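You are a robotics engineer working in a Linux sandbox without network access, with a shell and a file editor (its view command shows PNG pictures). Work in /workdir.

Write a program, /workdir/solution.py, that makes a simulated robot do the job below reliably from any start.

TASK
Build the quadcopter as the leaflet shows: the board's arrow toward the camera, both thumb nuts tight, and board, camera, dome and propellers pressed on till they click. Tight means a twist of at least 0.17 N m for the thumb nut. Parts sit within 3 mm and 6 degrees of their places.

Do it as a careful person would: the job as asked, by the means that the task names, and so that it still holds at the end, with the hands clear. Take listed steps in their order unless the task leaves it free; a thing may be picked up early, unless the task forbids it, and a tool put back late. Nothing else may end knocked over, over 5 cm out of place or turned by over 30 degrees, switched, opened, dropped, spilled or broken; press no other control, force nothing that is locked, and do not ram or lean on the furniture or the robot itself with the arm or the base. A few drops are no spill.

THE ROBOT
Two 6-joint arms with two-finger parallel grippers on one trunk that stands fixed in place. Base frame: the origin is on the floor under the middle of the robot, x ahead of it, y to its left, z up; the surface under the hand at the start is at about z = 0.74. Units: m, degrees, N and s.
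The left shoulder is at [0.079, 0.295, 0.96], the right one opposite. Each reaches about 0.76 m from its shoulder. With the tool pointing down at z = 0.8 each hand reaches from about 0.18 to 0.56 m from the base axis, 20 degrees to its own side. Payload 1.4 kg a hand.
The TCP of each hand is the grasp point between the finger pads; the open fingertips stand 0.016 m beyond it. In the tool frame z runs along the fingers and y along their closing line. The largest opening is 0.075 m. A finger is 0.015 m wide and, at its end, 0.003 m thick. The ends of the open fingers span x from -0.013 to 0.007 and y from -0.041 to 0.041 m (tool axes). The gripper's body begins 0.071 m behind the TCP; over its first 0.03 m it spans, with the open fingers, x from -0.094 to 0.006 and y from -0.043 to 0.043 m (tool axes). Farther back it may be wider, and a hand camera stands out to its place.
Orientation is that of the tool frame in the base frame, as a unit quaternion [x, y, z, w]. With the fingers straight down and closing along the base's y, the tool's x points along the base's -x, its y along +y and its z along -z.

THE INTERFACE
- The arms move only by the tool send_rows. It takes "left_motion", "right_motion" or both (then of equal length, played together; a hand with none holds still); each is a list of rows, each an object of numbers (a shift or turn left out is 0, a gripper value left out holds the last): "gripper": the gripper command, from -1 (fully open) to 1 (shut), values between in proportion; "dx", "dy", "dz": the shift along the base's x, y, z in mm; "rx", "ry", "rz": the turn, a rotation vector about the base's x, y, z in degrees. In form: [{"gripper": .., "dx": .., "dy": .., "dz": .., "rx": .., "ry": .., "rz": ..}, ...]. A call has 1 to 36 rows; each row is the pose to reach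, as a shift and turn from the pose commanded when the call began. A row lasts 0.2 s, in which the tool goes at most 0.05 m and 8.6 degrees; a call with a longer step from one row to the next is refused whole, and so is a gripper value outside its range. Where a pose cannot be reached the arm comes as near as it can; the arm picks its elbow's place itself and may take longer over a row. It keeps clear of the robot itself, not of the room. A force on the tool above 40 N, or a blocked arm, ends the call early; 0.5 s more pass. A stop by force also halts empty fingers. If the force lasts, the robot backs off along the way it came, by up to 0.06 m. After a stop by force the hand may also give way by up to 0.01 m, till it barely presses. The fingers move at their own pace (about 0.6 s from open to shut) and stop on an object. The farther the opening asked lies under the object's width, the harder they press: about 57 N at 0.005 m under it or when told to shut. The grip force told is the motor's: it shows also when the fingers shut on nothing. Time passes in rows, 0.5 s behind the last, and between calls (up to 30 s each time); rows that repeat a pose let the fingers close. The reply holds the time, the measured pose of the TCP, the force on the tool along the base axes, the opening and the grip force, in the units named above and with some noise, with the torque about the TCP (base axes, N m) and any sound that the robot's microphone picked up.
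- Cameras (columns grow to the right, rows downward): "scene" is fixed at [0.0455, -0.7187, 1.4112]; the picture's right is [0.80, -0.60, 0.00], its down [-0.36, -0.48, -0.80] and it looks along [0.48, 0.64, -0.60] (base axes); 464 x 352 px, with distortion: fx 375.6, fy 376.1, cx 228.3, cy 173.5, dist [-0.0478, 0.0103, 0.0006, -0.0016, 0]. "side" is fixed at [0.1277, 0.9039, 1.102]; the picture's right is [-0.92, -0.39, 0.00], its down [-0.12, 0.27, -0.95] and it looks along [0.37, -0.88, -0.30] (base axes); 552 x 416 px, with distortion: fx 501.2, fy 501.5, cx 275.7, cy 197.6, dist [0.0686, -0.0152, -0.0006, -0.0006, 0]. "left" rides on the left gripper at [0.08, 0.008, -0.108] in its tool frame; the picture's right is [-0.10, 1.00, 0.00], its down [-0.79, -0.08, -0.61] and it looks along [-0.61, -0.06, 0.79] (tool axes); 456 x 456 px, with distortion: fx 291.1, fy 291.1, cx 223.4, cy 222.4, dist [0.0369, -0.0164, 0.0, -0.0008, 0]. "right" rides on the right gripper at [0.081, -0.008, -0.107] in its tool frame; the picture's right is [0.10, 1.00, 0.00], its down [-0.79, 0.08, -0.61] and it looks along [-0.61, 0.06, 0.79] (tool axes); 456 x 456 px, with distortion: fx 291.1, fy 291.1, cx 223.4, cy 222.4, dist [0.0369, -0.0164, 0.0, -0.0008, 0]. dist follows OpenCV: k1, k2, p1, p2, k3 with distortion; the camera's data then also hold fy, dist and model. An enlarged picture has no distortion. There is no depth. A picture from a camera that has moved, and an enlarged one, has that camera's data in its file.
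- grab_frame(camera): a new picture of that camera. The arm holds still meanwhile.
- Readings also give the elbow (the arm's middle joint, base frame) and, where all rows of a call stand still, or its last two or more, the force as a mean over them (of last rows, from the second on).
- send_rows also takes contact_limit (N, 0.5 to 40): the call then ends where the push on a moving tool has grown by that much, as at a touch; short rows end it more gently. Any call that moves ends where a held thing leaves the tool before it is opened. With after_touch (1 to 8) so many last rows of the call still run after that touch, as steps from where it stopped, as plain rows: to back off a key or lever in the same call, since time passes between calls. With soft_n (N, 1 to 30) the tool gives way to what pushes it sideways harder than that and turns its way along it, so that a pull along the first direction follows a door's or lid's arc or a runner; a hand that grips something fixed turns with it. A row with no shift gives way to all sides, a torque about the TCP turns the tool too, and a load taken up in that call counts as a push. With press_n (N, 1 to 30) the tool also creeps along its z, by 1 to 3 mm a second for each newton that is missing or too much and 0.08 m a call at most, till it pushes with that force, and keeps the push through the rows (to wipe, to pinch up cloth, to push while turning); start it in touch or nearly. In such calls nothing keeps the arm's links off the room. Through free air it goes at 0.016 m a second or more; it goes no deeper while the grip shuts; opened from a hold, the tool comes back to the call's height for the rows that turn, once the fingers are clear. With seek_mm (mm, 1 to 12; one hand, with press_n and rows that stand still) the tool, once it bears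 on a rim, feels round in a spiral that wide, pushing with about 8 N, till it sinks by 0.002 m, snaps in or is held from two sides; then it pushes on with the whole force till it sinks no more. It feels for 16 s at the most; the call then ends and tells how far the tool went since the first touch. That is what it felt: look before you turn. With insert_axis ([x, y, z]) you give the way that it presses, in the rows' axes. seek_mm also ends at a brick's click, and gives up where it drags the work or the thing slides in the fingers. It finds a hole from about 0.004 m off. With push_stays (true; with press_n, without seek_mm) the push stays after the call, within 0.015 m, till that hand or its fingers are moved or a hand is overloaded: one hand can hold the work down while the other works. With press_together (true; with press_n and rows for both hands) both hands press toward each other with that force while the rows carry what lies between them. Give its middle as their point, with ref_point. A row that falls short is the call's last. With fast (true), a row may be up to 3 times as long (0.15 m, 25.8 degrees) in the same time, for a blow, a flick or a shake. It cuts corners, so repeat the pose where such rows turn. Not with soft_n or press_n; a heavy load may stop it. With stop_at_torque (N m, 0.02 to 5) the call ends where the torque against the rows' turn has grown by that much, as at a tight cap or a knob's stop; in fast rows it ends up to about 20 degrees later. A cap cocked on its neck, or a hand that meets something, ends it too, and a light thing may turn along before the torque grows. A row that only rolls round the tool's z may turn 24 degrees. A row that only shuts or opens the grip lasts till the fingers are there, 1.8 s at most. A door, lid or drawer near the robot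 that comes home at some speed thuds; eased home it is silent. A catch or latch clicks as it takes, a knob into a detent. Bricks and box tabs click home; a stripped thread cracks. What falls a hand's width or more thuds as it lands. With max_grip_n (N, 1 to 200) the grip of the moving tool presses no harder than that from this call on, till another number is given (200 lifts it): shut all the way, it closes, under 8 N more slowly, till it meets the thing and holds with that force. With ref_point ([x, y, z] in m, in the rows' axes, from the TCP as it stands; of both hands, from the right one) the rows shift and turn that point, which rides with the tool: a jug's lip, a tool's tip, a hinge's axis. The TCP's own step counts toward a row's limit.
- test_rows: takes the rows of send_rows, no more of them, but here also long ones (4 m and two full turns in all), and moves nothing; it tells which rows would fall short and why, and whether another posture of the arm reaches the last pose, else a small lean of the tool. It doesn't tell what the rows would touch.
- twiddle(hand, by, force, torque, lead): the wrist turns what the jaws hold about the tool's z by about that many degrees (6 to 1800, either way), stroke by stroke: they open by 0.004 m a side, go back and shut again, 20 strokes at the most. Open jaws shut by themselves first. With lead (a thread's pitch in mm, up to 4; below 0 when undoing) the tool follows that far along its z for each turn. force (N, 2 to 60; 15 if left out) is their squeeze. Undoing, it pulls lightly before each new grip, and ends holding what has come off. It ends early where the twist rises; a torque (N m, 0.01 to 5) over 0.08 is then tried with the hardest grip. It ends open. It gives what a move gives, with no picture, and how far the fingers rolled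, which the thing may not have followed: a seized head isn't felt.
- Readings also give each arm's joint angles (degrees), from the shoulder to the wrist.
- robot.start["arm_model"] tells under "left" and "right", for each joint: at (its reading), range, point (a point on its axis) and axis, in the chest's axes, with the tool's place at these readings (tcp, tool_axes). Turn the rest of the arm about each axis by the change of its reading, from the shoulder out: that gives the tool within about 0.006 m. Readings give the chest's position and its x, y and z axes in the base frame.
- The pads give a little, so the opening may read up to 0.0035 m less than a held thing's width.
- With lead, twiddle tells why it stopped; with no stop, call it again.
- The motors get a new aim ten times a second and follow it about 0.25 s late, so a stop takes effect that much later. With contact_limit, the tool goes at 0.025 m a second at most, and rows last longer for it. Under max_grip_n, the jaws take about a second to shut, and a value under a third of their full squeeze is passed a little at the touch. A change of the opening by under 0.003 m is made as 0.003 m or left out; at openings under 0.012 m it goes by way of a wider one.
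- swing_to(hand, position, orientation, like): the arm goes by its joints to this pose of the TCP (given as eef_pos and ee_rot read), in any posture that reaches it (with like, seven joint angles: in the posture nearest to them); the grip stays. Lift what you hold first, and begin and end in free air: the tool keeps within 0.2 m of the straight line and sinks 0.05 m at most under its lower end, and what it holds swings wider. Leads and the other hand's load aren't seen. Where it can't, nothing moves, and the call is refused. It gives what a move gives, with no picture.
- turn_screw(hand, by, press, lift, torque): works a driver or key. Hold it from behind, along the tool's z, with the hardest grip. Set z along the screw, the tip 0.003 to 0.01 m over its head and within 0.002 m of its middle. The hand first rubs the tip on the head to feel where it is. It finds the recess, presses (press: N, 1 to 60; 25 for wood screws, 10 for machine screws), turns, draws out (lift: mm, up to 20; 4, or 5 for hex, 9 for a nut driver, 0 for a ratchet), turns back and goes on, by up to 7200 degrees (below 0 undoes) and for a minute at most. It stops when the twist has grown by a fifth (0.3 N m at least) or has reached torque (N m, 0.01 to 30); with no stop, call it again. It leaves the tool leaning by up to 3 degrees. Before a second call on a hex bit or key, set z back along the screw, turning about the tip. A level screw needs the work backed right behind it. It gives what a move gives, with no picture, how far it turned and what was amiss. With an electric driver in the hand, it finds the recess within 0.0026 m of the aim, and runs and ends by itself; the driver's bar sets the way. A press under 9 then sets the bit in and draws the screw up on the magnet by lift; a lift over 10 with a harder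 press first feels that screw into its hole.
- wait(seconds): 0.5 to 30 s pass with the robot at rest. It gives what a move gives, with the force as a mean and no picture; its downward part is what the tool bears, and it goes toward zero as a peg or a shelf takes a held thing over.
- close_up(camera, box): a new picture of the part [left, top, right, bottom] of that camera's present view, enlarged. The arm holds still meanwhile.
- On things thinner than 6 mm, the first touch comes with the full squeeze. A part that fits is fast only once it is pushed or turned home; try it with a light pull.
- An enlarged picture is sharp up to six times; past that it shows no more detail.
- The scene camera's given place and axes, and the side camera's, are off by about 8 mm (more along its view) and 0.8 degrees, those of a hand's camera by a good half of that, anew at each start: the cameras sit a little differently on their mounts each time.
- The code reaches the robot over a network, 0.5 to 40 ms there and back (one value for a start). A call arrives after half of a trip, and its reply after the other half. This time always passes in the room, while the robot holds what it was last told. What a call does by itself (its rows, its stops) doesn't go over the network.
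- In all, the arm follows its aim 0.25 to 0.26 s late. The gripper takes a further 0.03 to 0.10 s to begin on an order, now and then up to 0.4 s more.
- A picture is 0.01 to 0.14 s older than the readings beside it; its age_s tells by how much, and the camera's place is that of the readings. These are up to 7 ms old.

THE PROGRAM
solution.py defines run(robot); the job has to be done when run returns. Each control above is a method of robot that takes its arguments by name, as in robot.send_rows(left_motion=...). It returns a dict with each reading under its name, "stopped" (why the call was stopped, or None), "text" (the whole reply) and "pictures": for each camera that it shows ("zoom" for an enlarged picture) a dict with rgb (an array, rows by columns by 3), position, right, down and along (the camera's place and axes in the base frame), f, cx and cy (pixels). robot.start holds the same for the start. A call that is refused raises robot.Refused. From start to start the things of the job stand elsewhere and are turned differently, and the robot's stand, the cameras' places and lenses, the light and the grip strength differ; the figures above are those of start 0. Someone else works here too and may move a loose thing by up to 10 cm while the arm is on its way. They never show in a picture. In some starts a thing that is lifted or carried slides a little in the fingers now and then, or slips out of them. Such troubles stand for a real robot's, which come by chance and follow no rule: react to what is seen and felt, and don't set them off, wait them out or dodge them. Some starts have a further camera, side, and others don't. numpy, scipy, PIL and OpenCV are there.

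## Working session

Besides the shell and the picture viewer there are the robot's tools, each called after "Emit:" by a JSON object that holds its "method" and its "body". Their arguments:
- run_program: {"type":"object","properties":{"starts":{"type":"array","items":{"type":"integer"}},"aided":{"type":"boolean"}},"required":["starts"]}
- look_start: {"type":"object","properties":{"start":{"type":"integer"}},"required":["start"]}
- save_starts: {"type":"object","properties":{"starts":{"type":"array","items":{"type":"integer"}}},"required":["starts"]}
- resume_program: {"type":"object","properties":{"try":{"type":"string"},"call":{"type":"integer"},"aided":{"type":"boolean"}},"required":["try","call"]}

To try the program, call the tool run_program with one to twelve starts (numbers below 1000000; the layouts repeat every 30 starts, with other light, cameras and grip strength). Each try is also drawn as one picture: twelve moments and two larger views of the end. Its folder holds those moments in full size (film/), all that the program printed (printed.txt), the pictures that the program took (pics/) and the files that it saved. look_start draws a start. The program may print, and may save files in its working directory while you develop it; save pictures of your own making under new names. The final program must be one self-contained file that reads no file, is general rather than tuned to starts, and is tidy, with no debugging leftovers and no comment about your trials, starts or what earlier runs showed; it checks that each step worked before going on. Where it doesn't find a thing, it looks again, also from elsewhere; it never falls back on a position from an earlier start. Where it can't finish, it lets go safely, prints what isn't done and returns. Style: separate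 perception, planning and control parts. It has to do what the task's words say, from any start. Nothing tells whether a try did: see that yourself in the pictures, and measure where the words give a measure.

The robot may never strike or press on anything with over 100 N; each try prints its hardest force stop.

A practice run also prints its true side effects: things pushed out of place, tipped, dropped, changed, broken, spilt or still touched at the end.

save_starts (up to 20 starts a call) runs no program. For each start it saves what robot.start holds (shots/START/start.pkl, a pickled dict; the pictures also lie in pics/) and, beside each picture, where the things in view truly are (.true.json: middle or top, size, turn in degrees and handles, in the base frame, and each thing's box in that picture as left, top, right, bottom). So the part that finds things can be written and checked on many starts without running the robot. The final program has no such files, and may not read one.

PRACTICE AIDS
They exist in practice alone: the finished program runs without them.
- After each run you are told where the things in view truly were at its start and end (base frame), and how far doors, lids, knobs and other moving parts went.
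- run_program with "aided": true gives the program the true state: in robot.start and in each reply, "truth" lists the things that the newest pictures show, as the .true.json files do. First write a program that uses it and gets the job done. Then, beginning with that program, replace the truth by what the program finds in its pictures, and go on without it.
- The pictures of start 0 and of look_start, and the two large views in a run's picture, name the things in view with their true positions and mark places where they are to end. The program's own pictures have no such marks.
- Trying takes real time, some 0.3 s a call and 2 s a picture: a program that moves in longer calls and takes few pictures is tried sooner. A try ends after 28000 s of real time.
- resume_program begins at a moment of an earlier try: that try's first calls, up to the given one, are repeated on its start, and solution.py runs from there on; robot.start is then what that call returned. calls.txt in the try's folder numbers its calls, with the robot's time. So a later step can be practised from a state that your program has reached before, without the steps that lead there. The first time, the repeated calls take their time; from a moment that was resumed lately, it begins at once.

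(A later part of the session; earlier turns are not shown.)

```bash
cd /workdir && cat src/d_fit.py src/e_kin.py
```

```text
# ======================================================================================
# Perception: fitting models to pictures
# ======================================================================================


class View:
    """A picture without distortion, as brightness and colour relative to the table top."""

    def __init__(self, picture, white):
        rgb = picture['rgb']
        self.f, self.centre = float(picture['f']), np.array([picture['cx'], picture['cy']], float)
        self.size = np.array(rgb.shape[1::-1])
        if np.any(picture.get('dist', 0)):
            lens = np.array([[self.f, 0, self.centre[0]], [0, picture['fy'], self.centre[1]], [0, 0, 1]])
            ideal = np.array([[self.f, 0, self.centre[0]], [0, self.f, self.centre[1]], [0, 0, 1]])
            maps = cv2.initUndistortRectifyMap(lens, np.asarray(picture['dist'], float), None, ideal,
                                               tuple(self.size), cv2.CV_32FC1)
            rgb = cv2.remap(rgb, *maps, cv2.INTER_CUBIC, borderMode=cv2.BORDER_REPLICATE)
        self.rgb = rgb.astype(np.float32) / np.asarray(white, np.float32)
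        self.features = self.rgb @ TO_FEATURE.T
        self._smooth, self._fields = {}, {}

    def pixels(self, points):
        return points[..., :2] / np.maximum(points[..., 2:], 0.005) * self.f + self.centre

    def rays(self, pixels):
        return (np.asarray(pixels, float) - self.centre) / self.f

    def holds(self, pixels, margin=0.0):
        return np.all((pixels >= margin) & (pixels <= self.size - 1 - margin), axis=-1)

    def smooth(self, sigma):
        if sigma not in self._smooth:
            self._smooth[sigma] = cv2.GaussianBlur(self.features, (0, 0), sigma)
        return self._smooth[sigma]

    def field(self, shrink):
        """Softly normalised gradients of the shrunk picture: along x, along y, and by doubled angle."""
        if shrink not in self._fields:
            image = self.smooth(0.3 + 0.7 * shrink)[::shrink, ::shrink]
            gx, gy = (cv2.Sobel(image, cv2.CV_32F, a, 1 - a) / 8 / (image[..., :1] + 0.25) for a in (1, 0))
            xx, yy, xy = (gx * gx).sum(axis=2), (gy * gy).sum(axis=2), (gx * gy).sum(axis=2)
            scale = np.sqrt(xx + yy + 0.02 ** 2)
            self._fields[shrink] = (gx / scale[..., None], gy / scale[..., None],
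                                    np.dstack([xx - yy, 2 * xy]) / (scale ** 2)[..., None])
        return self._fields[shrink]


class Outline:
    """Points on the edges of a model that a view should show, with the change of colour expected across each."""

    def __init__(self, view, model, T, others=(), spacing=5.0, margin=2.0):
        seen = apply(T, model.corners)
        facing = model.normals @ inv(T)[:3, 3] > model.offsets
        a, b = facing[model.edges[:, 2]], facing[model.edges[:, 3]]
        edge = np.nonzero(((a != b) | (a & b & model.crease)) & (seen[model.edges[:, :2], 2].min(axis=1) > 0.02))[0]
        ends = view.pixels(seen[model.edges[edge, :2]])
        spans = np.linalg.norm(ends[:, 1] - ends[:, 0], axis=1)
        total = np.r_[0, np.cumsum(spans)]
        at = np.arange(spacing / 2, total[-1], spacing)
        k = np.searchsorted(total, at) - 1
        share = ((at - total[k]) / spans[k])[:, None]
        along = (ends[k, 1] - ends[k, 0]) / spans[k, None]
        normals, edge = np.c_[-along[:, 1], along[:, 0]], edge[k]
        points = model.corners[model.edges[edge, 0]] * (1 - share) + model.corners[model.edges[edge, 1]] * share
        seen = apply(T, points)
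        pixels = view.pixels(seen)
        keep = np.nonzero(view.holds(pixels, margin))[0]
        n, own = len(keep), seen[keep, 2]
        sides = np.vstack([pixels[keep] - 1.2 * normals[keep], pixels[keep] + 1.2 * normals[keep]])
        depth, body, feature, normal = cast_all([(model, T), *others], view.rays(sides))
        slack = 0.6 * MM + 4 * own / view.f
        near = np.minimum(depth[:n], depth[n:])
        change = feature[n:] - feature[:n]
        contrast = np.linalg.norm(change, axis=1)
        shaped = (np.sum(normal[:n] * normal[n:], axis=1) < 0.88) | (np.abs(depth[:n] - depth[n:]) > 2 * slack)
        shown = ((np.abs(near - own) < slack) & (np.where(depth[:n] < depth[n:], body[:n], body[n:]) == 0)
                 & ((contrast > 0.05) | shaped))
        keep, contrast, change = keep[shown], contrast[shown], change[shown]
        self.points, self.normals, self.edge, self.share = points[keep], normals[keep], edge[keep], share[keep]
        self.signed = contrast > 0.4
        self.change = unit(change) * self.signed[:, None]
        self.weights = np.where(self.signed, 1.0, 0.4)

    def __len__(self):
        return len(self.points)

    def slopes(self, view, T):
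        """How far each point moves across its edge (pixels) for a twist of the model in its own frame."""
        seen = apply(T, self.points)
        across = np.c_[self.normals, -np.sum(self.normals * seen[:, :2], axis=1) / seen[:, 2]] * view.f / seen[:, 2:]
        across = across @ T[:3, :3]
        return np.c_[across, np.cross(self.points, across)]

    def search(self, view, T, reach, most=3):
        """Offsets (pixels) and strengths of the likeliest edges that lie across each point."""
        sigma = 0.8 if reach < 9 else 1.2
        steps = np.arange(-math.ceil(reach) - 2, math.ceil(reach) + 3, dtype=np.float32)
        pixels = view.pixels(apply(T, self.points))
        lines = pixels[:, None] + steps[None, :, None] * self.normals[:, None]
        along = np.c_[self.normals[:, 1], -self.normals[:, 0]][:, None]
        profile = sum(cv2.remap(view.smooth(sigma), (lines + k * along).astype(np.float32), None, cv2.INTER_LINEAR,
                                borderMode=cv2.BORDER_REPLICATE) for k in (-1.5, 0, 1.5)) / 3
        slope = (profile[:, 2:] - profile[:, :-2]) / 2
        rise = np.where(self.signed[:, None], np.einsum('nkc,nc->nk', slope, self.change), np.linalg.norm(slope, axis=2))
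        left, middle, right = rise[:, :-2], rise[:, 1:-1], rise[:, 2:]
        strength = np.where((middle > left) & (middle >= right), np.maximum(middle, 0), 0) / (profile[:, 2:-2, 0] + 0.25)
        offsets = steps[2:-2] + 0.5 * (left - right) / np.minimum(left - 2 * middle + right, -1e-9)
        best = np.argsort(-strength, axis=1)[:, :most]
        strength = np.take_along_axis(strength, best, axis=1)
        half = np.where(self.signed, 0.045, 0.018)[:, None]
        return (np.where(strength > 0, np.take_along_axis(offsets, best, axis=1), 0.0),
                strength ** 2 / (strength ** 2 + half ** 2))

    def correlate(self, view, T, shrink, reach):
        """How well the outline matches the view at each shift of up to reach pixels, in steps of shrink."""
        r = int(math.ceil(reach / shrink))
        spots = np.rint(view.pixels(apply(T, self.points)) / shrink).astype(int)
        low = spots.min(axis=0)
        w, h = spots.max(axis=0) - low + 1
        nx, ny = self.normals[:, :1], self.normals[:, 1:]
        plain = (self.weights * ~self.signed)[:, None]
        scores = 0
        for field, values in zip(view.field(shrink), (self.change * nx, self.change * ny,
                                                      np.c_[nx * nx - ny * ny, 2 * nx * ny] * plain)):
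            template = np.zeros((h, w, values.shape[1]), np.float32)
            np.add.at(template, (spots[:, 1] - low[1], spots[:, 0] - low[0]), values)
            shift = np.float32([[1, 0, r - low[0]], [0, 1, r - low[1]]])
            window = cv2.warpAffine(field, shift, (int(w + 2 * r), int(h + 2 * r)), flags=cv2.INTER_NEAREST)
            scores = scores + cv2.matchTemplate(window, template, cv2.TM_CCORR)
        return scores / self.weights.sum()


class Fit:
    """A model's pose in the camera, its covariance, the share of its edges that were found and their number."""

    def __init__(self, T, covariance, score=0.0, count=0.0):
        self.T, self.covariance, self.score, self.count = T, covariance, score, count


def refine(views, model, T, covariance, others=(), reaches=(12, 6, 3), prior=None):
    """Moves the model until its edges lie on those of the views, which share one camera pose."""
    prior, stiffness = T if prior is None else prior, np.linalg.inv(covariance)
    fit = Fit(T, covariance)
    for reach in reaches:
        found = []
        for view in views:
            outline = Outline(view, model, T, others, spacing=6.0 if reach > 4 else 4.0)
            if len(outline):
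                found.append((outline.slopes(view, T), *outline.search(view, T, reach), outline.weights))
        if not found:
            return Fit(T, covariance)
        slopes, offsets, strengths, weights = (np.concatenate(column) for column in zip(*found))
        away, step = twist_of(inv(prior) @ T), np.zeros(6)
        trust = min(0.5, 60 / weights.sum())
        for sigma in np.geomspace(0.6 * reach, max(0.7, 0.12 * reach), 9):
            misses = offsets - (slopes @ step)[:, None]
            likely = strengths * np.exp(-0.5 * (misses / sigma) ** 2)
            belief = likely / (likely.sum(axis=1, keepdims=True) + 0.15) * weights[:, None] * trust / min(sigma, 2) ** 2
            normal = (slopes * belief.sum(axis=1, keepdims=True)).T @ slopes + stiffness
            step = np.linalg.solve(normal, slopes.T @ (belief * offsets).sum(axis=1) - stiffness @ away)
        T = T @ twist(step)
        misses = offsets - (slopes @ step)[:, None]
        matched = (strengths * np.exp(-0.5 * (misses / 1.5) ** 2)).max(axis=1)
        fit = Fit(T, np.linalg.inv(normal), float(weights @ matched / weights.sum()), float(weights.sum()))
    return fit


def shift_into_place(view, model, T, others, reach, yaws=(0,)):
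    """Tries the model's yaws at all shifts of up to reach pixels; gives the best pose and its score."""
    shrink = int(np.clip(round(reach / 22), 1, 4))
    best = (T, -1.0)
    for yaw in yaws:
        turned = T @ place(yaw=yaw)
        outline = Outline(view, model, turned, others, spacing=2.0 + 1.5 * shrink)
        if len(outline) < 8:
            continue
        scores = outline.correlate(view, turned, shrink, reach)
        row, column = np.unravel_index(np.argmax(scores), scores.shape)
        if scores[row, column] > best[1]:
            middle = apply(turned, outline.points).mean(axis=0)
            goal = view.pixels(middle) + (np.array([column, row]) - len(scores) // 2) * shrink
            swing = pose(turn(np.cross(unit(middle), unit(np.r_[view.rays(goal), 1]))))
            best = (swing @ turned, float(scores[row, column]))
    return best


# ======================================================================================
# Planning: the arms' reach
# ======================================================================================

HANDS = ('left', 'right')
TABLE = 0.74
DOWN = np.diag([-1.0, 1.0, -1.0])


class Linkage:
    """One arm as yaw, shoulder, elbow, wrist pitch, wrist lean and roll, all in degrees."""

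    def __init__(self, model, chest):
        points, tcp = np.array(model['point']) + chest, np.array(model['tcp']) + chest
        axes, at = np.array(model['tool_axes']), model['at']
        self.foot = np.r_[points[0, :2], points[1, 2]]
        self.inset = length(points[1, :2] - points[0, :2])
        self.upper, self.fore = length(points[3] - points[1]), length(points[4] - points[3])
        self.crook = at[1] + at[3] - math.degrees(math.acos((points[4, 2] - points[3, 2]) / self.fore))
        self.neck = length(np.cross(points[5] - points[4], model['axis'][5]))
        wrist = points[5] + np.dot(points[4] - points[5], model['axis'][5]) * np.array(model['axis'][5])
        self.wrist = axes @ (wrist - tcp) * (1, 0, 1)
        self.side = np.sign(model['axis'][0][2])

    def angles(self, readings):
        """The robot's seven joint readings in this class's terms."""
        q = readings
        return np.array([self.side * q[0], q[1], q[3], q[4], self.side * (q[5] - 90), self.side * q[6]])

    def frames(self, q):
        """The pose of the TCP, and a point and the axis of each joint."""
        R = rz(q[0])
        p = self.foot + R[:, 0] * self.inset
        joints = [(self.foot, R[:, 2])]
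        for angle, link in ((q[1], self.upper), (q[1] + q[2] - self.crook, self.fore), (q[1] + q[2] + q[3], self.neck)):
            joints.append((p, R[:, 1]))
            p = p + (R @ ry(angle))[:, 2] * link
        R = R @ ry(q[1] + q[2] + q[3])
        joints.append((p, R[:, 0]))
        R = R @ rx(q[4])
        joints.append((p, R[:, 2]))
        R = R @ rz(q[5])
        return pose(R, p - R @ self.wrist), joints

    def solve(self, T):
        """Joint angles for a pose of the TCP, or None beyond the arm's length."""
        wrist = T[:3, 3] + T[:3, :3] @ self.wrist - self.foot
        yaw = math.atan2(wrist[1], wrist[0])
        c, s = math.cos(yaw), math.sin(yaw)
        R = np.array([[c, s, 0], [-s, c, 0], [0, 0, 1]]) @ T[:3, :3]
        pitch = math.atan2(R[0, 2], R[2, 2]) % (2 * math.pi)
        out = math.hypot(wrist[0], wrist[1]) - self.inset - self.neck * math.sin(pitch)
        up = wrist[2] - self.neck * math.cos(pitch)
        cosine = (out * out + up * up - self.upper ** 2 - self.fore ** 2) / (2 * self.upper * self.fore)
        if abs(cosine) >= 1:
            return None
        bend = math.acos(cosine)
        shoulder = math.atan2(out, up) - math.atan2(self.fore * math.sin(bend), self.upper + self.fore * cosine)
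        elbow = bend + self.crook * DEG
        return np.degrees([yaw, shoulder, elbow, pitch - shoulder - elbow, -math.asin(np.clip(R[1, 2], -1, 1)),
                           math.atan2(R[1, 0], R[1, 1])])

    def margin(self, T):
        """Degrees left to the nearest joint limit, with a nearly straight elbow counted as one."""
        q = self.solve(T)
        if q is None:
            return -90.0
        return min(q[2] - self.crook - 12, 170 - q[2], 88 - abs(q[3]), 80 - abs(q[4]), 118 - abs(q[5]), q[1] + 30)

    def bearing(self, point):
        return math.degrees(math.atan2(point[1] - self.foot[1], point[0] - self.foot[0]))
```

```bash
cd /workdir && cat dev/pm.py dev/par.json dev/fing.py dev/fp.json dev/scene5.py dev/ba.py dev/ov.py dev/setp.py dev/base.py
```

```text
# parametric models for dimension fitting (dev only)
import sys, json, os
for f in ('a_geom','b_solid','d_fit'): exec(open(f'/workdir/src/{f}.py').read())
from types import SimpleNamespace as NS
def tab(x0,x1,y0,y1,z0,z1,c='black',ch=0.7):
    return Solid([[(x,y,z) for x,y in rectangle(x0+d,x1-d,y0+d,y1-d)] for d,z in((0,z0),(0,z1-ch),(ch,z1))],c,'outline')
def hub(p):
    t=p.t; S=[prism(cut_rectangle(68,68,68-p.e),0,t,'grey')]
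    for yaw,c in((45,'white'),(135,'white'),(225,'red'),(315,'red')):
        G=[patch(rectangle(p.p0,p.p1,-p.pw,p.pw),t,c)]
        for r in(p.g0,p.g1): G.append(lathe(r,0,[(p.gr,t),(p.gr,p.gh0),(p.gr1,p.gh)],'steel',12,'outline'))
        S+=[s.turned(yaw) for s in G]
    for s in(-1,1):
        S.append(lathe(s*p.sx,0,[(p.hr,t),(p.hr,p.hh)],'brass',6,'all').moved(place(s*p.sx*MM,0,0,p.hph)@place(-s*p.sx*MM)))
        S.append(lathe(s*p.sx,0,[(p.sr,p.hh),(p.sr,p.sh0),(p.sr1,p.sh)],'steel',12,'outline'))
        S.append(patch(rectangle(s*p.yx-p.yw,s*p.yx+p.yw,-p.yl,p.yl),t,'yellow'))
        S.append(tab(s*p.cx-p.cw,s*p.cx+p.cw,-p.cy1,-p.cy0,t,p.ch))
    S+=[tab(p.b0,p.b1,-p.bl,p.bl,t,p.bh).turned(a) for a in(0,90,180,270)]
    S.append(tab(-p.dl,p.dl,-p.d1,-p.d0,t,p.ch))
    S.append(patch([(-p.aw,-p.a0),(0,-p.a1),(p.aw,-p.a0)],t,'yellow'))
    S.append(lathe(0,p.my,[(p.mr,t),(p.mr,p.mh0),(p.mr1,p.mh)],'black',16,'outline'))
    S.append(lathe(0,p.my,[(p.nr,p.mh),(p.nr,p.nh0),(p.nr1,p.nh)],'steel',12,'outline'))
    return S
def arm(p,c='red'):
    S=[lathe(0,0,[(p.R,0),(p.R,p.H0),(p.R1,p.H)],c,24),box(-p.x0,-p.x1,-p.w,p.w,p.z0,p.z1,c),box(-p.x1,-15,-p.w2,p.w2,p.z0,p.z2,c),box(-p.f0,-15,-p.fw,p.fw,0,p.z0,c)]
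    S+=[patch(circle(-x,0,p.hr,16),p.z1,'hole') for x in(p.h0,p.h1)]
    S.append(lathe(-p.gx,0,[(p.gr,p.z2),(p.gr,p.gh0),(p.gr1,p.gh)],c,12,'outline'))
    S.append(box(-p.w0,-p.w1,-p.ww,p.ww,p.z2,p.wh,'black','outline')); S.append(patch(rectangle(-p.w0,-p.w1,-p.wy,p.wy),p.wh,'yellow'))
    S.append(lathe(0,0,[(p.br,p.H),(p.br,p.bh)],'black',24))
    S.append(lathe(0,0,[(p.sr,p.bh),(p.sr,p.sh0),(p.sr1,p.sh)],'steel',24))
    S+=[patch(circle(p.dx,0,p.dr,6,p.dp2),p.sh,'orange').turned(a+p.dp).moved(place(*(rz(a+p.dp)@[p.dx*MM,0,0]),-a-p.dp)@place(*(rz(a+p.dp)@[-p.dx*MM,0,0]))) for a in range(0,360,60)]
    S.append(lathe(0,0,[(p.nr,p.sh),(p.nr,p.nh0),(p.nr1,p.nh)],'steel',12,'outline'))
    return S
def guard(p):
    S=bow(0,p.ri,p.ro,0,360,0,p.h,'yellow',20)+bow(-p.ex,p.ei,p.eo,0,360,p.e0,p.eh,'yellow',12)+bow(0,p.ai,p.ao,-p.aa,p.aa,p.az0,p.az1,'yellow',14)
    for a in(-p.sa,0,p.sa): S+=[box(p.ro-1,p.po,-p.sw,p.sw,0,p.sh,'yellow').turned(a),box(p.pi,p.po,-p.pw,p.pw,p.sh,p.az0,'yellow').turned(a)]
    return S
def plate(p):
    S=[prism(cut_rectangle(p.a,p.b,p.c),0,p.t,'black')]
    for a in(0,180):
        S+=[s.turned(a) for s in(box(p.a,p.e,-p.ew,p.ew,0,p.et,'black'),patch(circle(p.hx,0,p.hr,16),p.et,'steel'),box(p.wi,p.wo,-p.lo,p.lo,p.t,p.h,'black'),box(-p.wi,p.wi,p.li,p.lo,p.t,p.h,'black'))]
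    return S
def battery(p):
    c=p.c
    return [Solid([[(x,y,z) for x,y in cut_rectangle(p.a-d,p.b-d,c if d==0 else c/4)] for d,z in((c,0),(0,c),(0,p.h-c),(c,p.h))],'teal','outline'),patch(rectangle(-p.la,p.la,-p.lb,p.lb),p.h,'white')]
def board(p):
    S=[box(-p.a,p.a,-p.a,p.a,p.z0,p.z1,'green')]+[box(s*p.rx-p.rw,s*p.rx+p.rw,-p.rl,p.rl,0,p.z0,'black') for s in(-1,1)]
    S+=[box(-p.c,p.c,p.cy-p.c,p.cy+p.c,p.z1,p.ch,'black'),prism([(-p.aw,-p.a0),(0,-p.a1),(p.aw,-p.a0)],p.z1,p.ah,'yellow')]
    return S
def camera(p):
    c=p.c
    S=[Solid([[(x,y,z) for x,y in cut_rectangle(p.a-d,p.b-d,c if d==0 else 0.02)] for d,z in((c,0),(0,c),(0,p.h-c),(c,p.h))],'red')]
    S.append(lathe(0,0,[(p.lr,p.b),(p.lr,p.l0),(p.lr1,p.l1)],'black',16).moved(pose(rx(90),(0,0,p.lz*MM))))
    return S
def nut(p):
    return [lathe(0,0,[(p.r0,0),(p.r0,p.z0)],'purple',20),lathe(0,0,[(p.r,p.z0),(p.r,p.h)],'purple',24),patch(circle(0,0,p.dr,16),p.h,'black')]
def dome(p):
    return [lathe(0,0,[(p.r,0),(p.r,p.z0),(p.r1,p.h)],'white',24)]
def prop(p,c='blue'):
    S=[lathe(0,0,[(p.r,0),(p.r,p.z0),(p.r1,p.h)],c,20)]
    pitch=p.pitch if c=='blue' else -p.pitch
    rings=[[(p.w*math.sin(u)*math.cos(v),p.t*math.sin(u)*math.sin(v),p.c-p.l*math.cos(u)) for v in np.arange(8)*math.pi/4] for u in np.linspace(.12,math.pi-.12,9)]
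    B=Solid(rings,c,'outline').moved(pose(rx(pitch)@ry(90)@rz(90),(0,0,p.bz*MM)))
    return S+[B,B.turned(180)]
P0=dict(
 hub=dict(t=5,e=28.17,p0=34,p1=65,pw=7.5,g0=39,g1=60,gr=2.5,gh0=14,gr1=1.5,gh=16,sx=52,hr=5.7,hh=19,hph=30,sr=3,sh0=36,sr1=2,sh=38,yx=14.5,yw=2.5,yl=15.5,cx=12.8,cw=1.3,cy0=46,cy1=64,ch=9,b0=18.5,b1=21,bl=7.5,bh=8,dl=8,d0=43,d1=45.5,aw=6.5,a0=26.5,a1=39,my=58,mr=5.5,mh0=59,mr1=4.5,mh=60,nr=3,nh0=65,nr1=2,nh=67),
 arm=dict(R=20.3,H0=18,R1=19.5,H=19,x0=85.5,x1=50,w=8.5,z0=6,z1=18,w2=8.2,z2=18,f0=44,fw=7,hr=3,h0=78,h1=57,gx=25,gr=2.2,gh0=24,gr1=1.3,gh=26,w0=49.5,w1=34,ww=3.6,wh=18.8,wy=1.2,br=13.5,bh=33,sr=14.2,sh0=38,sr1=12.5,sh=40,dx=9,dr=2.5,dp=0,dp2=0,nr=2.5,nh0=47.5,nr1=1.5,nh=49),
 guard=dict(ri=14.8,ro=19.5,h=12,ex=25,ei=2.8,eo=6.2,e0=6,eh=11,ai=55,ao=59,aa=70,az0=22,az1=28,sa=60,sw=2,sh=4,pi=55,po=59,pw=2),
 plate=dict(a=43,b=44,c=14.5,t=3,e=62,ew=12,et=3,hx=52,hr=3.6,wi=19.5,wo=22.5,li=38,lo=41,h=17),
 battery=dict(a=18,b=37,h=30,c=2,la=16,lb=7),
 board=dict(a=18,z0=7,z1=8.6,rx=14.5,rw=3,rl=18,c=4.5,cy=0,ch=10,aw=6.5,a0=7,a1=17.5,ah=9.5),
 camera=dict(a=11,b=8,h=22,c=1.8,lr=7,l0=18,lr1=6,l1=19,lz=12),
 nut=dict(r0=6,z0=8,r=10.5,h=19,dr=4),
 dome=dict(r=15,z0=10,r1=10.5,h=13),
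 prop=dict(r=6.5,z0=14,r1=4.5,h=16,pitch=-15,w=8.5,t=1.2,c=27.5,l=22.5,bz=7),
)
BUILD=dict(hub=hub,arm=arm,guard=guard,plate=plate,battery=battery,board=board,camera=camera,nut=nut,dome=dome,prop=prop)
PAR={k:dict(v) for k,v in P0.items()}
if os.path.exists('/workdir/dev/par.json'):
    for k,v in json.load(open('/workdir/dev/par.json')).items(): PAR[k].update({a:b for a,b in v.items() if a in PAR[k]})
def make(kind,colour=None,par=None):
    p=NS(**(par or PAR[kind]))
    return Model(BUILD[kind](p,colour) if colour else BUILD[kind](p))
def campose(p):
    R=np.array([p['right'],p['down'],p['along']],float).T
    u,s,vt=np.linalg.svd(R); return pose(u@vt,p['position'])
def overlay(view,items,scale=2,flip=True):
    im=np.clip(view.rgb*np.array([190,185,170]),0,255).astype(np.uint8)[:,:,::-1]
    im=cv2.resize(im,None,fx=scale,fy=scale,interpolation=cv2.INTER_CUBIC)
    for k,(m,T) in enumerate(items):
        o=Outline(view,m,T,[x for j,x in enumerate(items) if j!=k],spacing=5/scale)
        for q,s in zip(view.pixels(apply(T,o.points)),o.signed):
            x,y=((q+.5)*scale-.5).round().astype(int); im[y:y+1+(scale>1.4),x:x+1+(scale>1.4)]=(0,255,0) if s else (255,0,255)
    return im[::-1,::-1].copy() if flip else im
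{"hub": {"t": 10.032099830801316, "e": 28.266557744730143, "p0": 33.0229287986254, "p1": 66.20948798493825, "pw": 8.074497695278671, "g0": 39.07923293309132, "g1": 59.15392196873553, "gr": 2.4461386599560635, "gh0": 19.519055000213122, "gr1": 1.4685498231430814, "gh": 21.03514274006719, "sx": 52.10961600757604, "hr": 5.34044228689928, "hh": 23.697601174262516, "hph": 59.87182684543549, "sr": 2.8592109842558733, "sh0": 40.43606917305678, "sr1": 1.9508801231955668, "sh": 41.82058523097266, "yx": 15.031825286261464, "yw": 2.5738779858665914, "yl": 15.090405611144918, "cx": 13.27084525294163, "cw": 1.0208989156336594, "cy0": 47.25232951702283, "cy1": 65.90025777495158, "ch": 13.908627742559961, "b0": 18.963322003910836, "b1": 21.31448542740697, "bl": 7.594611562733513, "bh": 13.859553286054744, "dl": 7.563275534052168, "d0": 45.04013302497803, "d1": 47.14145891517163, "aw": 7.133462953398205, "a0": 26.993587047315504, "a1": 40.242705849666855, "my": 58.157093781879624, "mr": 5.921915232901687, "mh0": 59.402933521891256, "mr1": 5.11435609660488, "mh": 60.14421206518687, "nr": 3.021618433589251, "nh0": 65.589838440529, "nr1": 2.077973604936828, "nh": 67.07278476156506}, "arm": {"R": 20.369101872751227, "H0": 23.91570158682361, "R1": 20.648449867184684, "H": 23.883603644579797, "x0": 86.06786308072338, "x1": 52.31858551772822, "w": 7.936647706673653, "z0": 10.185042251405761, "z1": 23.55637110848624, "w2": 7.997887521638369, "z2": 23.152425620869515, "f0": 45.73860814390879, "fw": 7.675064956836057, "hr": 2.976189331650962, "h0": 79.15487595417514, "h1": 59.15652336807306, "gx": 28.011248756674892, "gr": 1.879084622554251, "gh0": 30.42340045962202, "gr1": 1.0712986821113784, "gh": 31.782659301740363, "w0": 51.08558950452121, "w1": 36.09205853244072, "ww": 2.7986511267127248, "wh":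 24.38501224743847, "wy": 0.7178558857506231, "br": 13.87155968148893, "bh": 36.755207163185375, "sr": 13.929119487087839, "sh0": 40.24400724967391, "sr1": 12.120520830644798, "sh": 43.049386343541485, "dx": 8.816972727089755, "dr": 2.263091095143845, "dp": 0, "dp2": -0.001137820777238105, "nr": 2.5344585341953496, "nh0": 49.364050545560474, "nr1": 1.5666842043873048, "nh": 50.88974013950788}, "guard": {"ri": 14.927021378590211, "ro": 19.63902343941936, "h": 11.84160053636531, "ex": 28.060951254595867, "ei": 2.581364559254851, "eo": 6.613913837978672, "e0": 4.749672853700664, "eh": 4.737278827891615, "ai": 56.1112067242834, "ao": 59.17635694643329, "aa": 70.03173784933315, "az0": 20.921176286626388, "az1": 27.929901536904627, "sa": 62.0078848882301, "sw": 1.8826596008097796, "sh": 3.3867590425058425, "pi": 56.46771818259146, "po": 58.91716739383113, "pw": 1.880439396448881}, "plate": {"a": 42.098323460886135, "b": 44.13085482135878, "c": 14.061774457064287, "t": 4.069760888301814, "e": 61.99046316665258, "ew": 11.857350926850506, "et": 3.7485085078821925, "hx": 52.17251380936721, "hr": 3.694998590757999, "wi": 19.41430127213632, "wo": 22.096477307352014, "li": 38.3974274461178, "lo": 40.76836141363508, "h": 15.961330775639842}, "battery": {"a": 18.368810468108492, "b": 36.985047561154836, "h": 30.121497135126628, "c": 2.2023809735227227, "la": 15.615006586392719, "lb": 7.103923949435199}, "board": {"a": 18.034117421545897, "z0": 8.05059063154719, "z1": 10.626020843944916, "rx": 15.175582480025813, "rw": 2.749871739020226, "rl": 17.778334223770514, "c": 4.573989238236035, "cy": -0.026751610525450203, "ch": 11.973818142690376, "aw": 6.985533751148362, "a0": 6.970797737255438, "a1": 17.01529614029099, "ah": 12.332398677219734}, "camera": {"a": 11.055728585887884, "b": 9.060144801426574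, "h": 24.058371881911324, "c": 2.0178289078650957, "lr": 7.0838273070332125, "l0": 19.471693632490954, "lr1": 6.4102634043706965, "l1": 20.07008875238194, "lz": 13.07078173673565}, "nut": {"r0": 7.448459833431294, "z0": 9.060465472580178, "r": 12.332123272537657, "h": 21.01996923235575, "dr": 4.46146472813402}, "dome": {"r": 17.093969633277695, "z0": 12.03339477517765, "r1": 12.065443118538852, "h": 16.09393000177226}, "prop": {"r": 7.5496942424175915, "z0": 13.971748879446066, "r1": 4.5369681937895185, "h": 16.046982675659923, "pitch": -18.761429731715623, "w": 8.767506367997338, "t": 1.0925840217419664, "c": 25.81685548931639, "l": 23.819953576796777, "bz": 4.881969272960603}}import sys; sys.path.insert(0,'/workdir/dev')
from pm import *
from tile import tile
import pickle
def tool(r,h): return pose(Rotation.from_quat(r[h+'_ee_rot']).as_matrix(),r[h+'_eef_pos'])
def fingers(p,w):
    L=[(p.z4,p.f4,p.b4,p.i4,p.o4),(p.z3,p.f3,p.b3,p.i3,p.o3),(p.z2,p.f2,p.b2,p.i2,p.o2),(p.z1,p.f1,p.b1,p.i1,p.o1),(p.z5,p.f5,p.b5,p.i5,p.o5),(16,p.f0,p.b0,p.i0,p.o0)]
    S=[]
    for s in(1,-1):
        R=[[(x,y,z) for x,y in rectangle(b,f,*sorted((s*(w/2+i),s*(w/2+o))))] for z,f,b,i,o in L]
        S+=[Solid(R[k:k+2],'gripper','outline') for k in range(len(L)-1)]
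        S.append(box(-94,7.5,*sorted((s*(w/2+3),s*(w/2+23))),-62,L[0][0],'gripper','none'))
    S.append(box(-85,7.5,-38,38,-85,-63,'gripper','none'))
    S.append(box(-40,7.5,w/2-35,w/2+22,-64,-56,'gripper','none'))
    return S
FP=dict(z1=0,z2=-28,z3=-44,z4=-54,z5=14.5,f0=5,f5=6.5,f1=6.5,f2=6.5,f3=6.5,f4=6.5,b0=-2,b5=-4,b1=-18,b2=-42,b3=-62,b4=-85,i0=0,i5=0,i1=0,i2=1,i3=2,i4=2.6,o0=1.5,o5=2,o1=6.5,o2=17,o3=23,o4=23)
if os.path.exists('/workdir/dev/fp.json'): FP.update(json.load(open('/workdir/dev/fp.json')))
def white_of(p):
    a=p['rgb'].reshape(-1,3).astype(float); L=a.mean(1); return np.median(a[L>np.percentile(L,75)],axis=0)
if __name__=='__main__':
    log=pickle.load(open('/workdir/runs/007_start0/log.pkl','rb'))
    obs=[]
    for i,e in enumerate(log):
        h='right' if e['name']=='ownright' else 'left'
        T=inv(campose(e['full']))@tool(e['r'],h); w=e['r'][h+'_width']*1000
        own=e['name']!='side'
        obs.append(dict(v=[View(e[k],white_of(e['full'])) for k in(('zoom','full') if own else ('zoom',))],T=T,T0=T,w=w,g=h if own else i,cov=spread(4,.4) if own else spread(10,2),own=own))
    M={'left':[],'right':[]}
    for s in range(30):
        st=pickle.load(open(f'/workdir/shots/{s}/start.pkl','rb'))
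        for h in('left','right'):
            p=st['pictures'][h]; T=inv(campose(p))@tool(st,h); M[h].append(twist_of(inv(T)))
            obs.append(dict(v=[View(p,white_of(p))],T=T,T0=T,w=st[h+'_width']*1000,g=(s,h),cov=spread(4,.4),own=True))
    for h in M: print(h,np.mean(M[h],0).round(4),np.std(M[h],0).round(4))
    for o in obs:
        m=Model(fingers(NS(**FP),o['w'])); o['T'],sc=shift_into_place(o['v'][0],m,o['T'],[],o['v'][0].f*(.06 if o['own'] else .04))
        if o['own']:
            A=adjoint(inv(o['T0'])); o['cov']=A@o['cov']@A.T
        o['T']=refine(o['v'],m,o['T'],o['cov'],reaches=(14,8),prior=o['T0']).T
    keys=[k for k in FP if k not in('i1','z5','z4')]
    F0=dict(FP); groups=list(dict.fromkeys(o['g'] for o in obs))
    for reach in(10,8,6,5,4,3,3,2.5):
        n=len(keys); N=np.zeros((n+6*len(groups),)*2); b=np.zeros(len(N)); cache={}; done=set(); res=[]
        for o in obs:
            w=round(o['w'],0)
            m=Model(fingers(NS(**FP),o['w']))
            if w not in cache:
                m0=Model(fingers(NS(**FP),w)); cache[w]=np.array([(Model(fingers(NS(**{**FP,k:FP[k]+.1}),w)).corners-m0.corners)/.1 for k in keys])
            D=cache[w]; gi=n+6*groups.index(o['g']); idx=np.r_[0:n,gi:gi+6]
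            for v in o['v']:
                ol=Outline(v,m,o['T'],spacing=4); J=ol.slopes(v,o['T']); off,stn=ol.search(v,o['T'],reach)
                e=m.edges[ol.edge]; dP=D[:,e[:,0]]*(1-ol.share)+D[:,e[:,1]]*ol.share
                A=np.c_[np.einsum('knc,nc->nk',dP,J[:,:3]),J]
                lk=stn*np.exp(-.5*(off/(reach*.45))**2); bel=lk/(lk.sum(1,keepdims=True)+.15)*(ol.signed*.3)[:,None]*(1 if v.f>400 else .3)
                N[np.ix_(idx,idx)]+=(A*bel.sum(1,keepdims=True)).T@A; b[idx]+=A.T@(bel*off).sum(1)
                res.append(np.sqrt((bel*off**2).sum()/bel.sum()))
            if o['g'] not in done:
                done.add(o['g']); K=np.linalg.inv(o['cov']); N[gi:gi+6,gi:gi+6]+=K; b[gi:gi+6]-=K@twist_of(inv(o['T0'])@o['T']); o['lead']=True
        for j,k in enumerate(keys): N[j,j]+=1/4; b[j]-=(FP[k]-F0[k])/4
        d=np.linalg.solve(N,b)
        for j,k in enumerate(keys): FP[k]+=d[j]
        lead={}
        for o in obs:
            gi=n+6*groups.index(o['g'])
            if o['g'] not in lead: lead[o['g']]=o['T']@twist(d[gi:gi+6])
            o['T']=lead[o['g']]
        print(reach,np.round(res[:22],1),np.mean(res[22:]))
    print({k:round(v,2) for k,v in FP.items()}); json.dump(FP,open('/workdir/dev/fp.json','w'))
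    for h in M:
        E=np.array([twist_of(inv(o['T0'])@o['T'])/[MM,MM,MM,DEG,DEG,DEG] for o in obs if isinstance(o['g'],tuple) and o['g'][1]==h]); print(h,E.mean(0).round(2),E.std(0).round(2))
        E=np.array([twist_of(inv(o['T'])) for o in obs if isinstance(o['g'],tuple) and o['g'][1]==h]); print(h,E.mean(0).round(4),E.std(0).round(4))
    for o in obs[6:16]: print((twist_of(inv(o['T0'])@o['T'])/[MM,MM,MM,DEG,DEG,DEG]).round(1))
    cv2.imwrite('/workdir/v/a.png',tile([overlay(obs[i]['v'][k],[(Model(fingers(NS(**FP),obs[i]['w'])),obs[i]['T'])],1.15,False) for i,k in((0,0),(2,0),(4,1),(6,0),(8,0),(14,0))],3))
{"z1": -5.852242141342096, "z2": -28.868100746542027, "z3": -45.066743258695915, "z4": -54, "z5": 14.5, "f0": 5.818052678041603, "f5": 7.897870289357341, "f1": 8.019874393628692, "f2": 7.87860306862437, "f3": 7.808383836137602, "f4": 9.36129436754409, "b0": -2.5999673125509437, "b5": -4.081021010597731, "b1": -22.06651258720128, "b2": -41.736533773567004, "b3": -61.04674318961008, "b4": -85.27311996291132, "i0": 0.6487506958276608, "i5": -0.4638543797005704, "i1": 0, "i2": 1.3515600607774345, "i3": 2.532759115436134, "i4": 3.784704500338343, "o0": 1.593681887007143, "o5": 2.4198682749512677, "o1": 5.3082998919939035, "o2": 13.968412724219322, "o3": 21.05366278106735, "o4": 22.376159603122993}def org(c,yaw,off=0): return place(c[0],c[1],.74,yaw)@place(off)
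OBJ=[('hub',None,org((.45,-.015),-90)),('arm','red',org((.314,-.292),-125,.0325)),('arm','red',org((.293,.314),-8,.0325)),('arm','white',org((.375,.138),-61,.0325)),('arm','white',org((.418,-.284),-97,.0325)),
('guard',None,org((.539,-.169),-147,-.015)),('guard',None,org((.59,.215),85,-.015)),('guard',None,org((.546,.347),77,-.015)),('guard',None,org((.576,-.386),-92,-.015)),('plate',None,org((.295,.001),9)),('battery',None,org((.577,.084),-49)),
('prop','orange',org((.534,-.288),10)),('prop','blue',org((.423,.352),-73)),('prop','orange',org((.302,.378),-169)),('prop','blue',org((.308,-.163),179)),('board',None,org((.255,.216),9))]
OBJ+=[('camera',None,org((.467,.128),-30)),('dome',None,org((.407,.254),0)),('nut',None,org((.284,-.082),0)),('nut',None,org((.602,.004),0))]
import sys; sys.path.insert(0,'/workdir/dev')
from fing import *
import time
exec(open('/workdir/dev/scene5.py').read())
log=[e for e in pickle.load(open('/workdir/runs/008_start5/log.pkl','rb')) if e['zooms']]
st=pickle.load(open('/workdir/shots/5/start.pkl','rb'))
W={h:white_of(st['pictures'][h]) for h in('left','right')}
g=Model(fingers(NS(**FP),75)); TG={}
for h in W:
    p=st['pictures'][h]; T=inv(campose(p))@tool(st,h); v=View(p,W[h]); A=adjoint(inv(T))
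    T1,_=shift_into_place(v,g,T,[],18); TG[h]=refine([v],g,T1,A@spread(4,.3)@A.T,prior=T).T
O=[T.copy() for k,c,T in OBJ]; X=[e['X'] for e in log]
if os.path.exists('/workdir/dev/ba.pkl'): O,X=pickle.load(open('/workdir/dev/ba.pkl','rb'))[:2]
def views(e): return [View(p,W[e['h']]) for p in [e['full']]+e['zooms']]
if __name__=='__main__':
    if 'cam' in sys.argv:
        j=[k for k,c,T in OBJ].index('camera'); m=make('camera'); res=[]
        for e,x in zip(log,X):
            for v in views(e)[1:]:
                if v.f>1400 and v.holds(v.pixels((x@O[j])[:3,3]),100):
                    T,s=shift_into_place(v,m,x@O[j],[],40,range(-180,180,10)); res.append((s,inv(x)@T)); print(s,yaw_of(res[-1][1]))
            if len(res)>3: break
        O[j]=place(*O[j][:3,3],yaw_of(max(res,key=lambda r:r[0])[1]))
    keys=[(k,a) for k in PAR for a in PAR[k] if (k,a) not in (('arm','dp'),)]
    n=len(keys); no=3*len(O)
    for reach in eval(sys.argv[1]):
        t0=time.time()
        ms={(k,c):make(k,c) for k,c,T in OBJ}
        D={(k,c):np.array([(make(k,c,{**PAR[k],a:PAR[k][a]+.1}).corners-m.corners)/.1 for kk,a in keys if kk==k]) for (k,c),m in ms.items()}
        N=np.zeros((n+no+6*len(log),)*2); b=np.zeros(len(N)); sc={k:[] for k in PAR}; covs=[]
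        for i,(e,x) in enumerate(zip(log,X)):
            items=[(ms[k,c],x@T) for (k,c,_),T in zip(OBJ,O)]
            for v in views(e):
                inview=[]
                for j,(m,T) in enumerate(items):
                    c=apply(T,m.corners)
                    if c[:,2].min()>.03:
                        px=v.pixels(c)
                        if (px.max(0)>0).all() and (px.min(0)<456).all(): inview.append(j)
                for j in inview:
                    m,T=items[j]; k,c,_=OBJ[j]
                    ol=Outline(v,m,T,[items[q] for q in inview if q!=j]+[(g,TG[e['h']])],spacing=5)
                    if len(ol)<5: continue
                    rr=reach if v.f>400 else max(2,reach/3)
                    J=ol.slopes(v,T); off,stn=ol.search(v,T,rr); ed=m.edges[ol.edge]
                    dP=D[k,c][:,ed[:,0]]*(1-ol.share)+D[k,c][:,ed[:,1]]*ol.share
                    A=np.c_[np.einsum('knc,nc->nk',dP,J[:,:3])*(v.f>600),J[:,[0,1,5]],J@adjoint(inv(O[j]))]
                    idx=np.r_[[q for q,kk in enumerate(keys) if kk[0]==k],n+3*j:n+3*j+3,n+no+6*i:n+no+6*i+6]
                    lk=stn*np.exp(-.5*(off/(rr*.4))**2); bel=lk/(lk.sum(1,keepdims=True)+.15)*(ol.weights*.2)[:,None]
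                    N[np.ix_(idx,idx)]+=(A*bel.sum(1,keepdims=True)).T@A; b[idx]+=A.T@(bel*off).sum(1)
                    if v.f>600: sc[k].append((ol.weights@(stn*np.exp(-.5*(off/1.5)**2)).max(1),ol.weights.sum()))
            q=n+no+6*i; N[q:q+6,q:q+6]+=np.linalg.inv(spread(10,3))
        for j,(k,c,T0) in enumerate(OBJ):
            s=np.array([.5*MM,.5*MM,.4*DEG]) if j<16 else np.array([.02,.02,.5]); s=s*(3 if k in('guard','arm') else 1)
            d=twist_of(inv(T0)@O[j])[[0,1,5]]*(j<16); q=n+3*j; N[q:q+3,q:q+3]+=np.diag(1/s**2); b[q:q+3]-=d/s**2
        for q,(k,a) in enumerate(keys): N[q,q]+=1/2; pass
        d=np.linalg.solve(N,b)
        for q,(k,a) in enumerate(keys): PAR[k][a]=float(PAR[k][a]+d[q])
        for j in range(len(O)): q=n+3*j; O[j]=O[j]@place(d[q],d[q+1],0,d[q+2]/DEG)
        for i in range(len(X)): q=n+no+6*i; X[i]=X[i]@twist(d[q:q+6]); covs.append(np.linalg.inv(N[q:q+6,q:q+6]))
        print(reach,{k:round(np.sum(v,0)[0]/np.sum(v,0)[1],2).item() for k,v in sc.items() if v},round(time.time()-t0),flush=True)
    json.dump(PAR,open('/workdir/dev/par.json','w')); pickle.dump((O,X,covs),open('/workdir/dev/ba.pkl','wb'))
    for k in PAR: print(k,' '.join(f'{a}={v:.2f}' for a,v in PAR[k].items()))
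import sys; sys.path.insert(0,'/workdir/dev')
from ba import *
ms=[make(k,c) for k,c,T in OBJ]; ims=[]
for a in sys.argv[1:]:
    kind,ranks=a.split(':'); C=[]
    for i,(e,x) in enumerate(zip(log,X)):
        for z,p in enumerate(e['zooms']):
            for j,(k,c,_) in enumerate(OBJ):
                if k!=kind: continue
                T=x@O[j]; c=apply(T,ms[j].corners); px=c[:,:2]/c[:,2:]*p['f']+[p['cx'],p['cy']]
                ins=((px>0)&(px<456)).all(1).mean()
                if ins>.25 and c[:,2].min()>0: C.append((-p['f']/T[2,3]*ins**.5*(1.2-abs(unit(T[:3,3])@T[:3,2])),i,z,j))
    C.sort()
    for r in map(int,ranks.split(',')):
        _,i,z,j=C[r]; v=View(log[i]['zooms'][z],W[log[i]['h']]); ims.append(overlay(v,[(ms[j],X[i]@O[j]),(g,TG[log[i]['h']])],1.42))
cv2.imwrite('/workdir/v/a.png',tile(ims,3))
import json,sys
P=json.load(open('/workdir/dev/par.json'))
for a in sys.argv[1:]:
    k,v=a.split('='); k,n=k.split('.'); P[k][n]=float(v)
json.dump(P,open('/workdir/dev/par.json','w'))
import numpy as np, cv2, pickle, time, math
from scipy.spatial.transform import Rotation as Rot
def pose(R=np.eye(3),p=(0,0,0)):
    T=np.eye(4); T[:3,:3]=R; T[:3,3]=p; return T
def inv(T):
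    return pose(T[:3,:3].T,-T[:3,:3].T@T[:3,3])
def rotv(v): return Rot.from_rotvec(np.asarray(v,float)).as_matrix()
def rz(d): return rotv([0,0,np.radians(d)])
def ry(d): return rotv([0,np.radians(d),0])
def rx(d): return rotv([np.radians(d),0,0])
DOWN=np.diag([-1.,1,-1])
def tool(r,h): return pose(Rot.from_quat(r[h+'_ee_rot']).as_matrix(),r[h+'_eef_pos'])
def campose(p):
    R=np.array([p['right'],p['down'],p['along']],float).T
    u,s,vt=np.linalg.svd(R); return pose(u@vt,p['position'])
def backproj(p,uv,z):
    T=campose(p); K=np.array([[p['f'],0,p['cx']],[0,p.get('fy',p['f']),p['cy']],[0,0,1]])
    n=cv2.undistortPoints(np.array(uv,float).reshape(-1,1,2),K,np.array(p.get('dist',np.zeros(5)),float)).reshape(-1,2)
    d=np.c_[n,np.ones(len(n))]@T[:3,:3].T
    return T[:3,3]+d*((z-T[2,3])/d[:,2])[:,None]
def project(p,P,T=None):
    T=campose(p) if T is None else T
    c=(np.atleast_2d(P)-T[:3,3])@T[:3,:3]
    x,y=c[:,0]/c[:,2],c[:,1]/c[:,2]
    if 'dist' in p:
        k1,k2,p1,p2,k3=p['dist']; r2=x*x+y*y; s=1+k1*r2+k2*r2*r2
        x,y=x*s+2*p1*x*y+p2*(r2+2*x*x),y*s+p1*(r2+2*y*y)+2*p2*x*y
    return np.c_[x*p['f']+p['cx'],y*p.get('fy',p['f'])+p['cy']]
```

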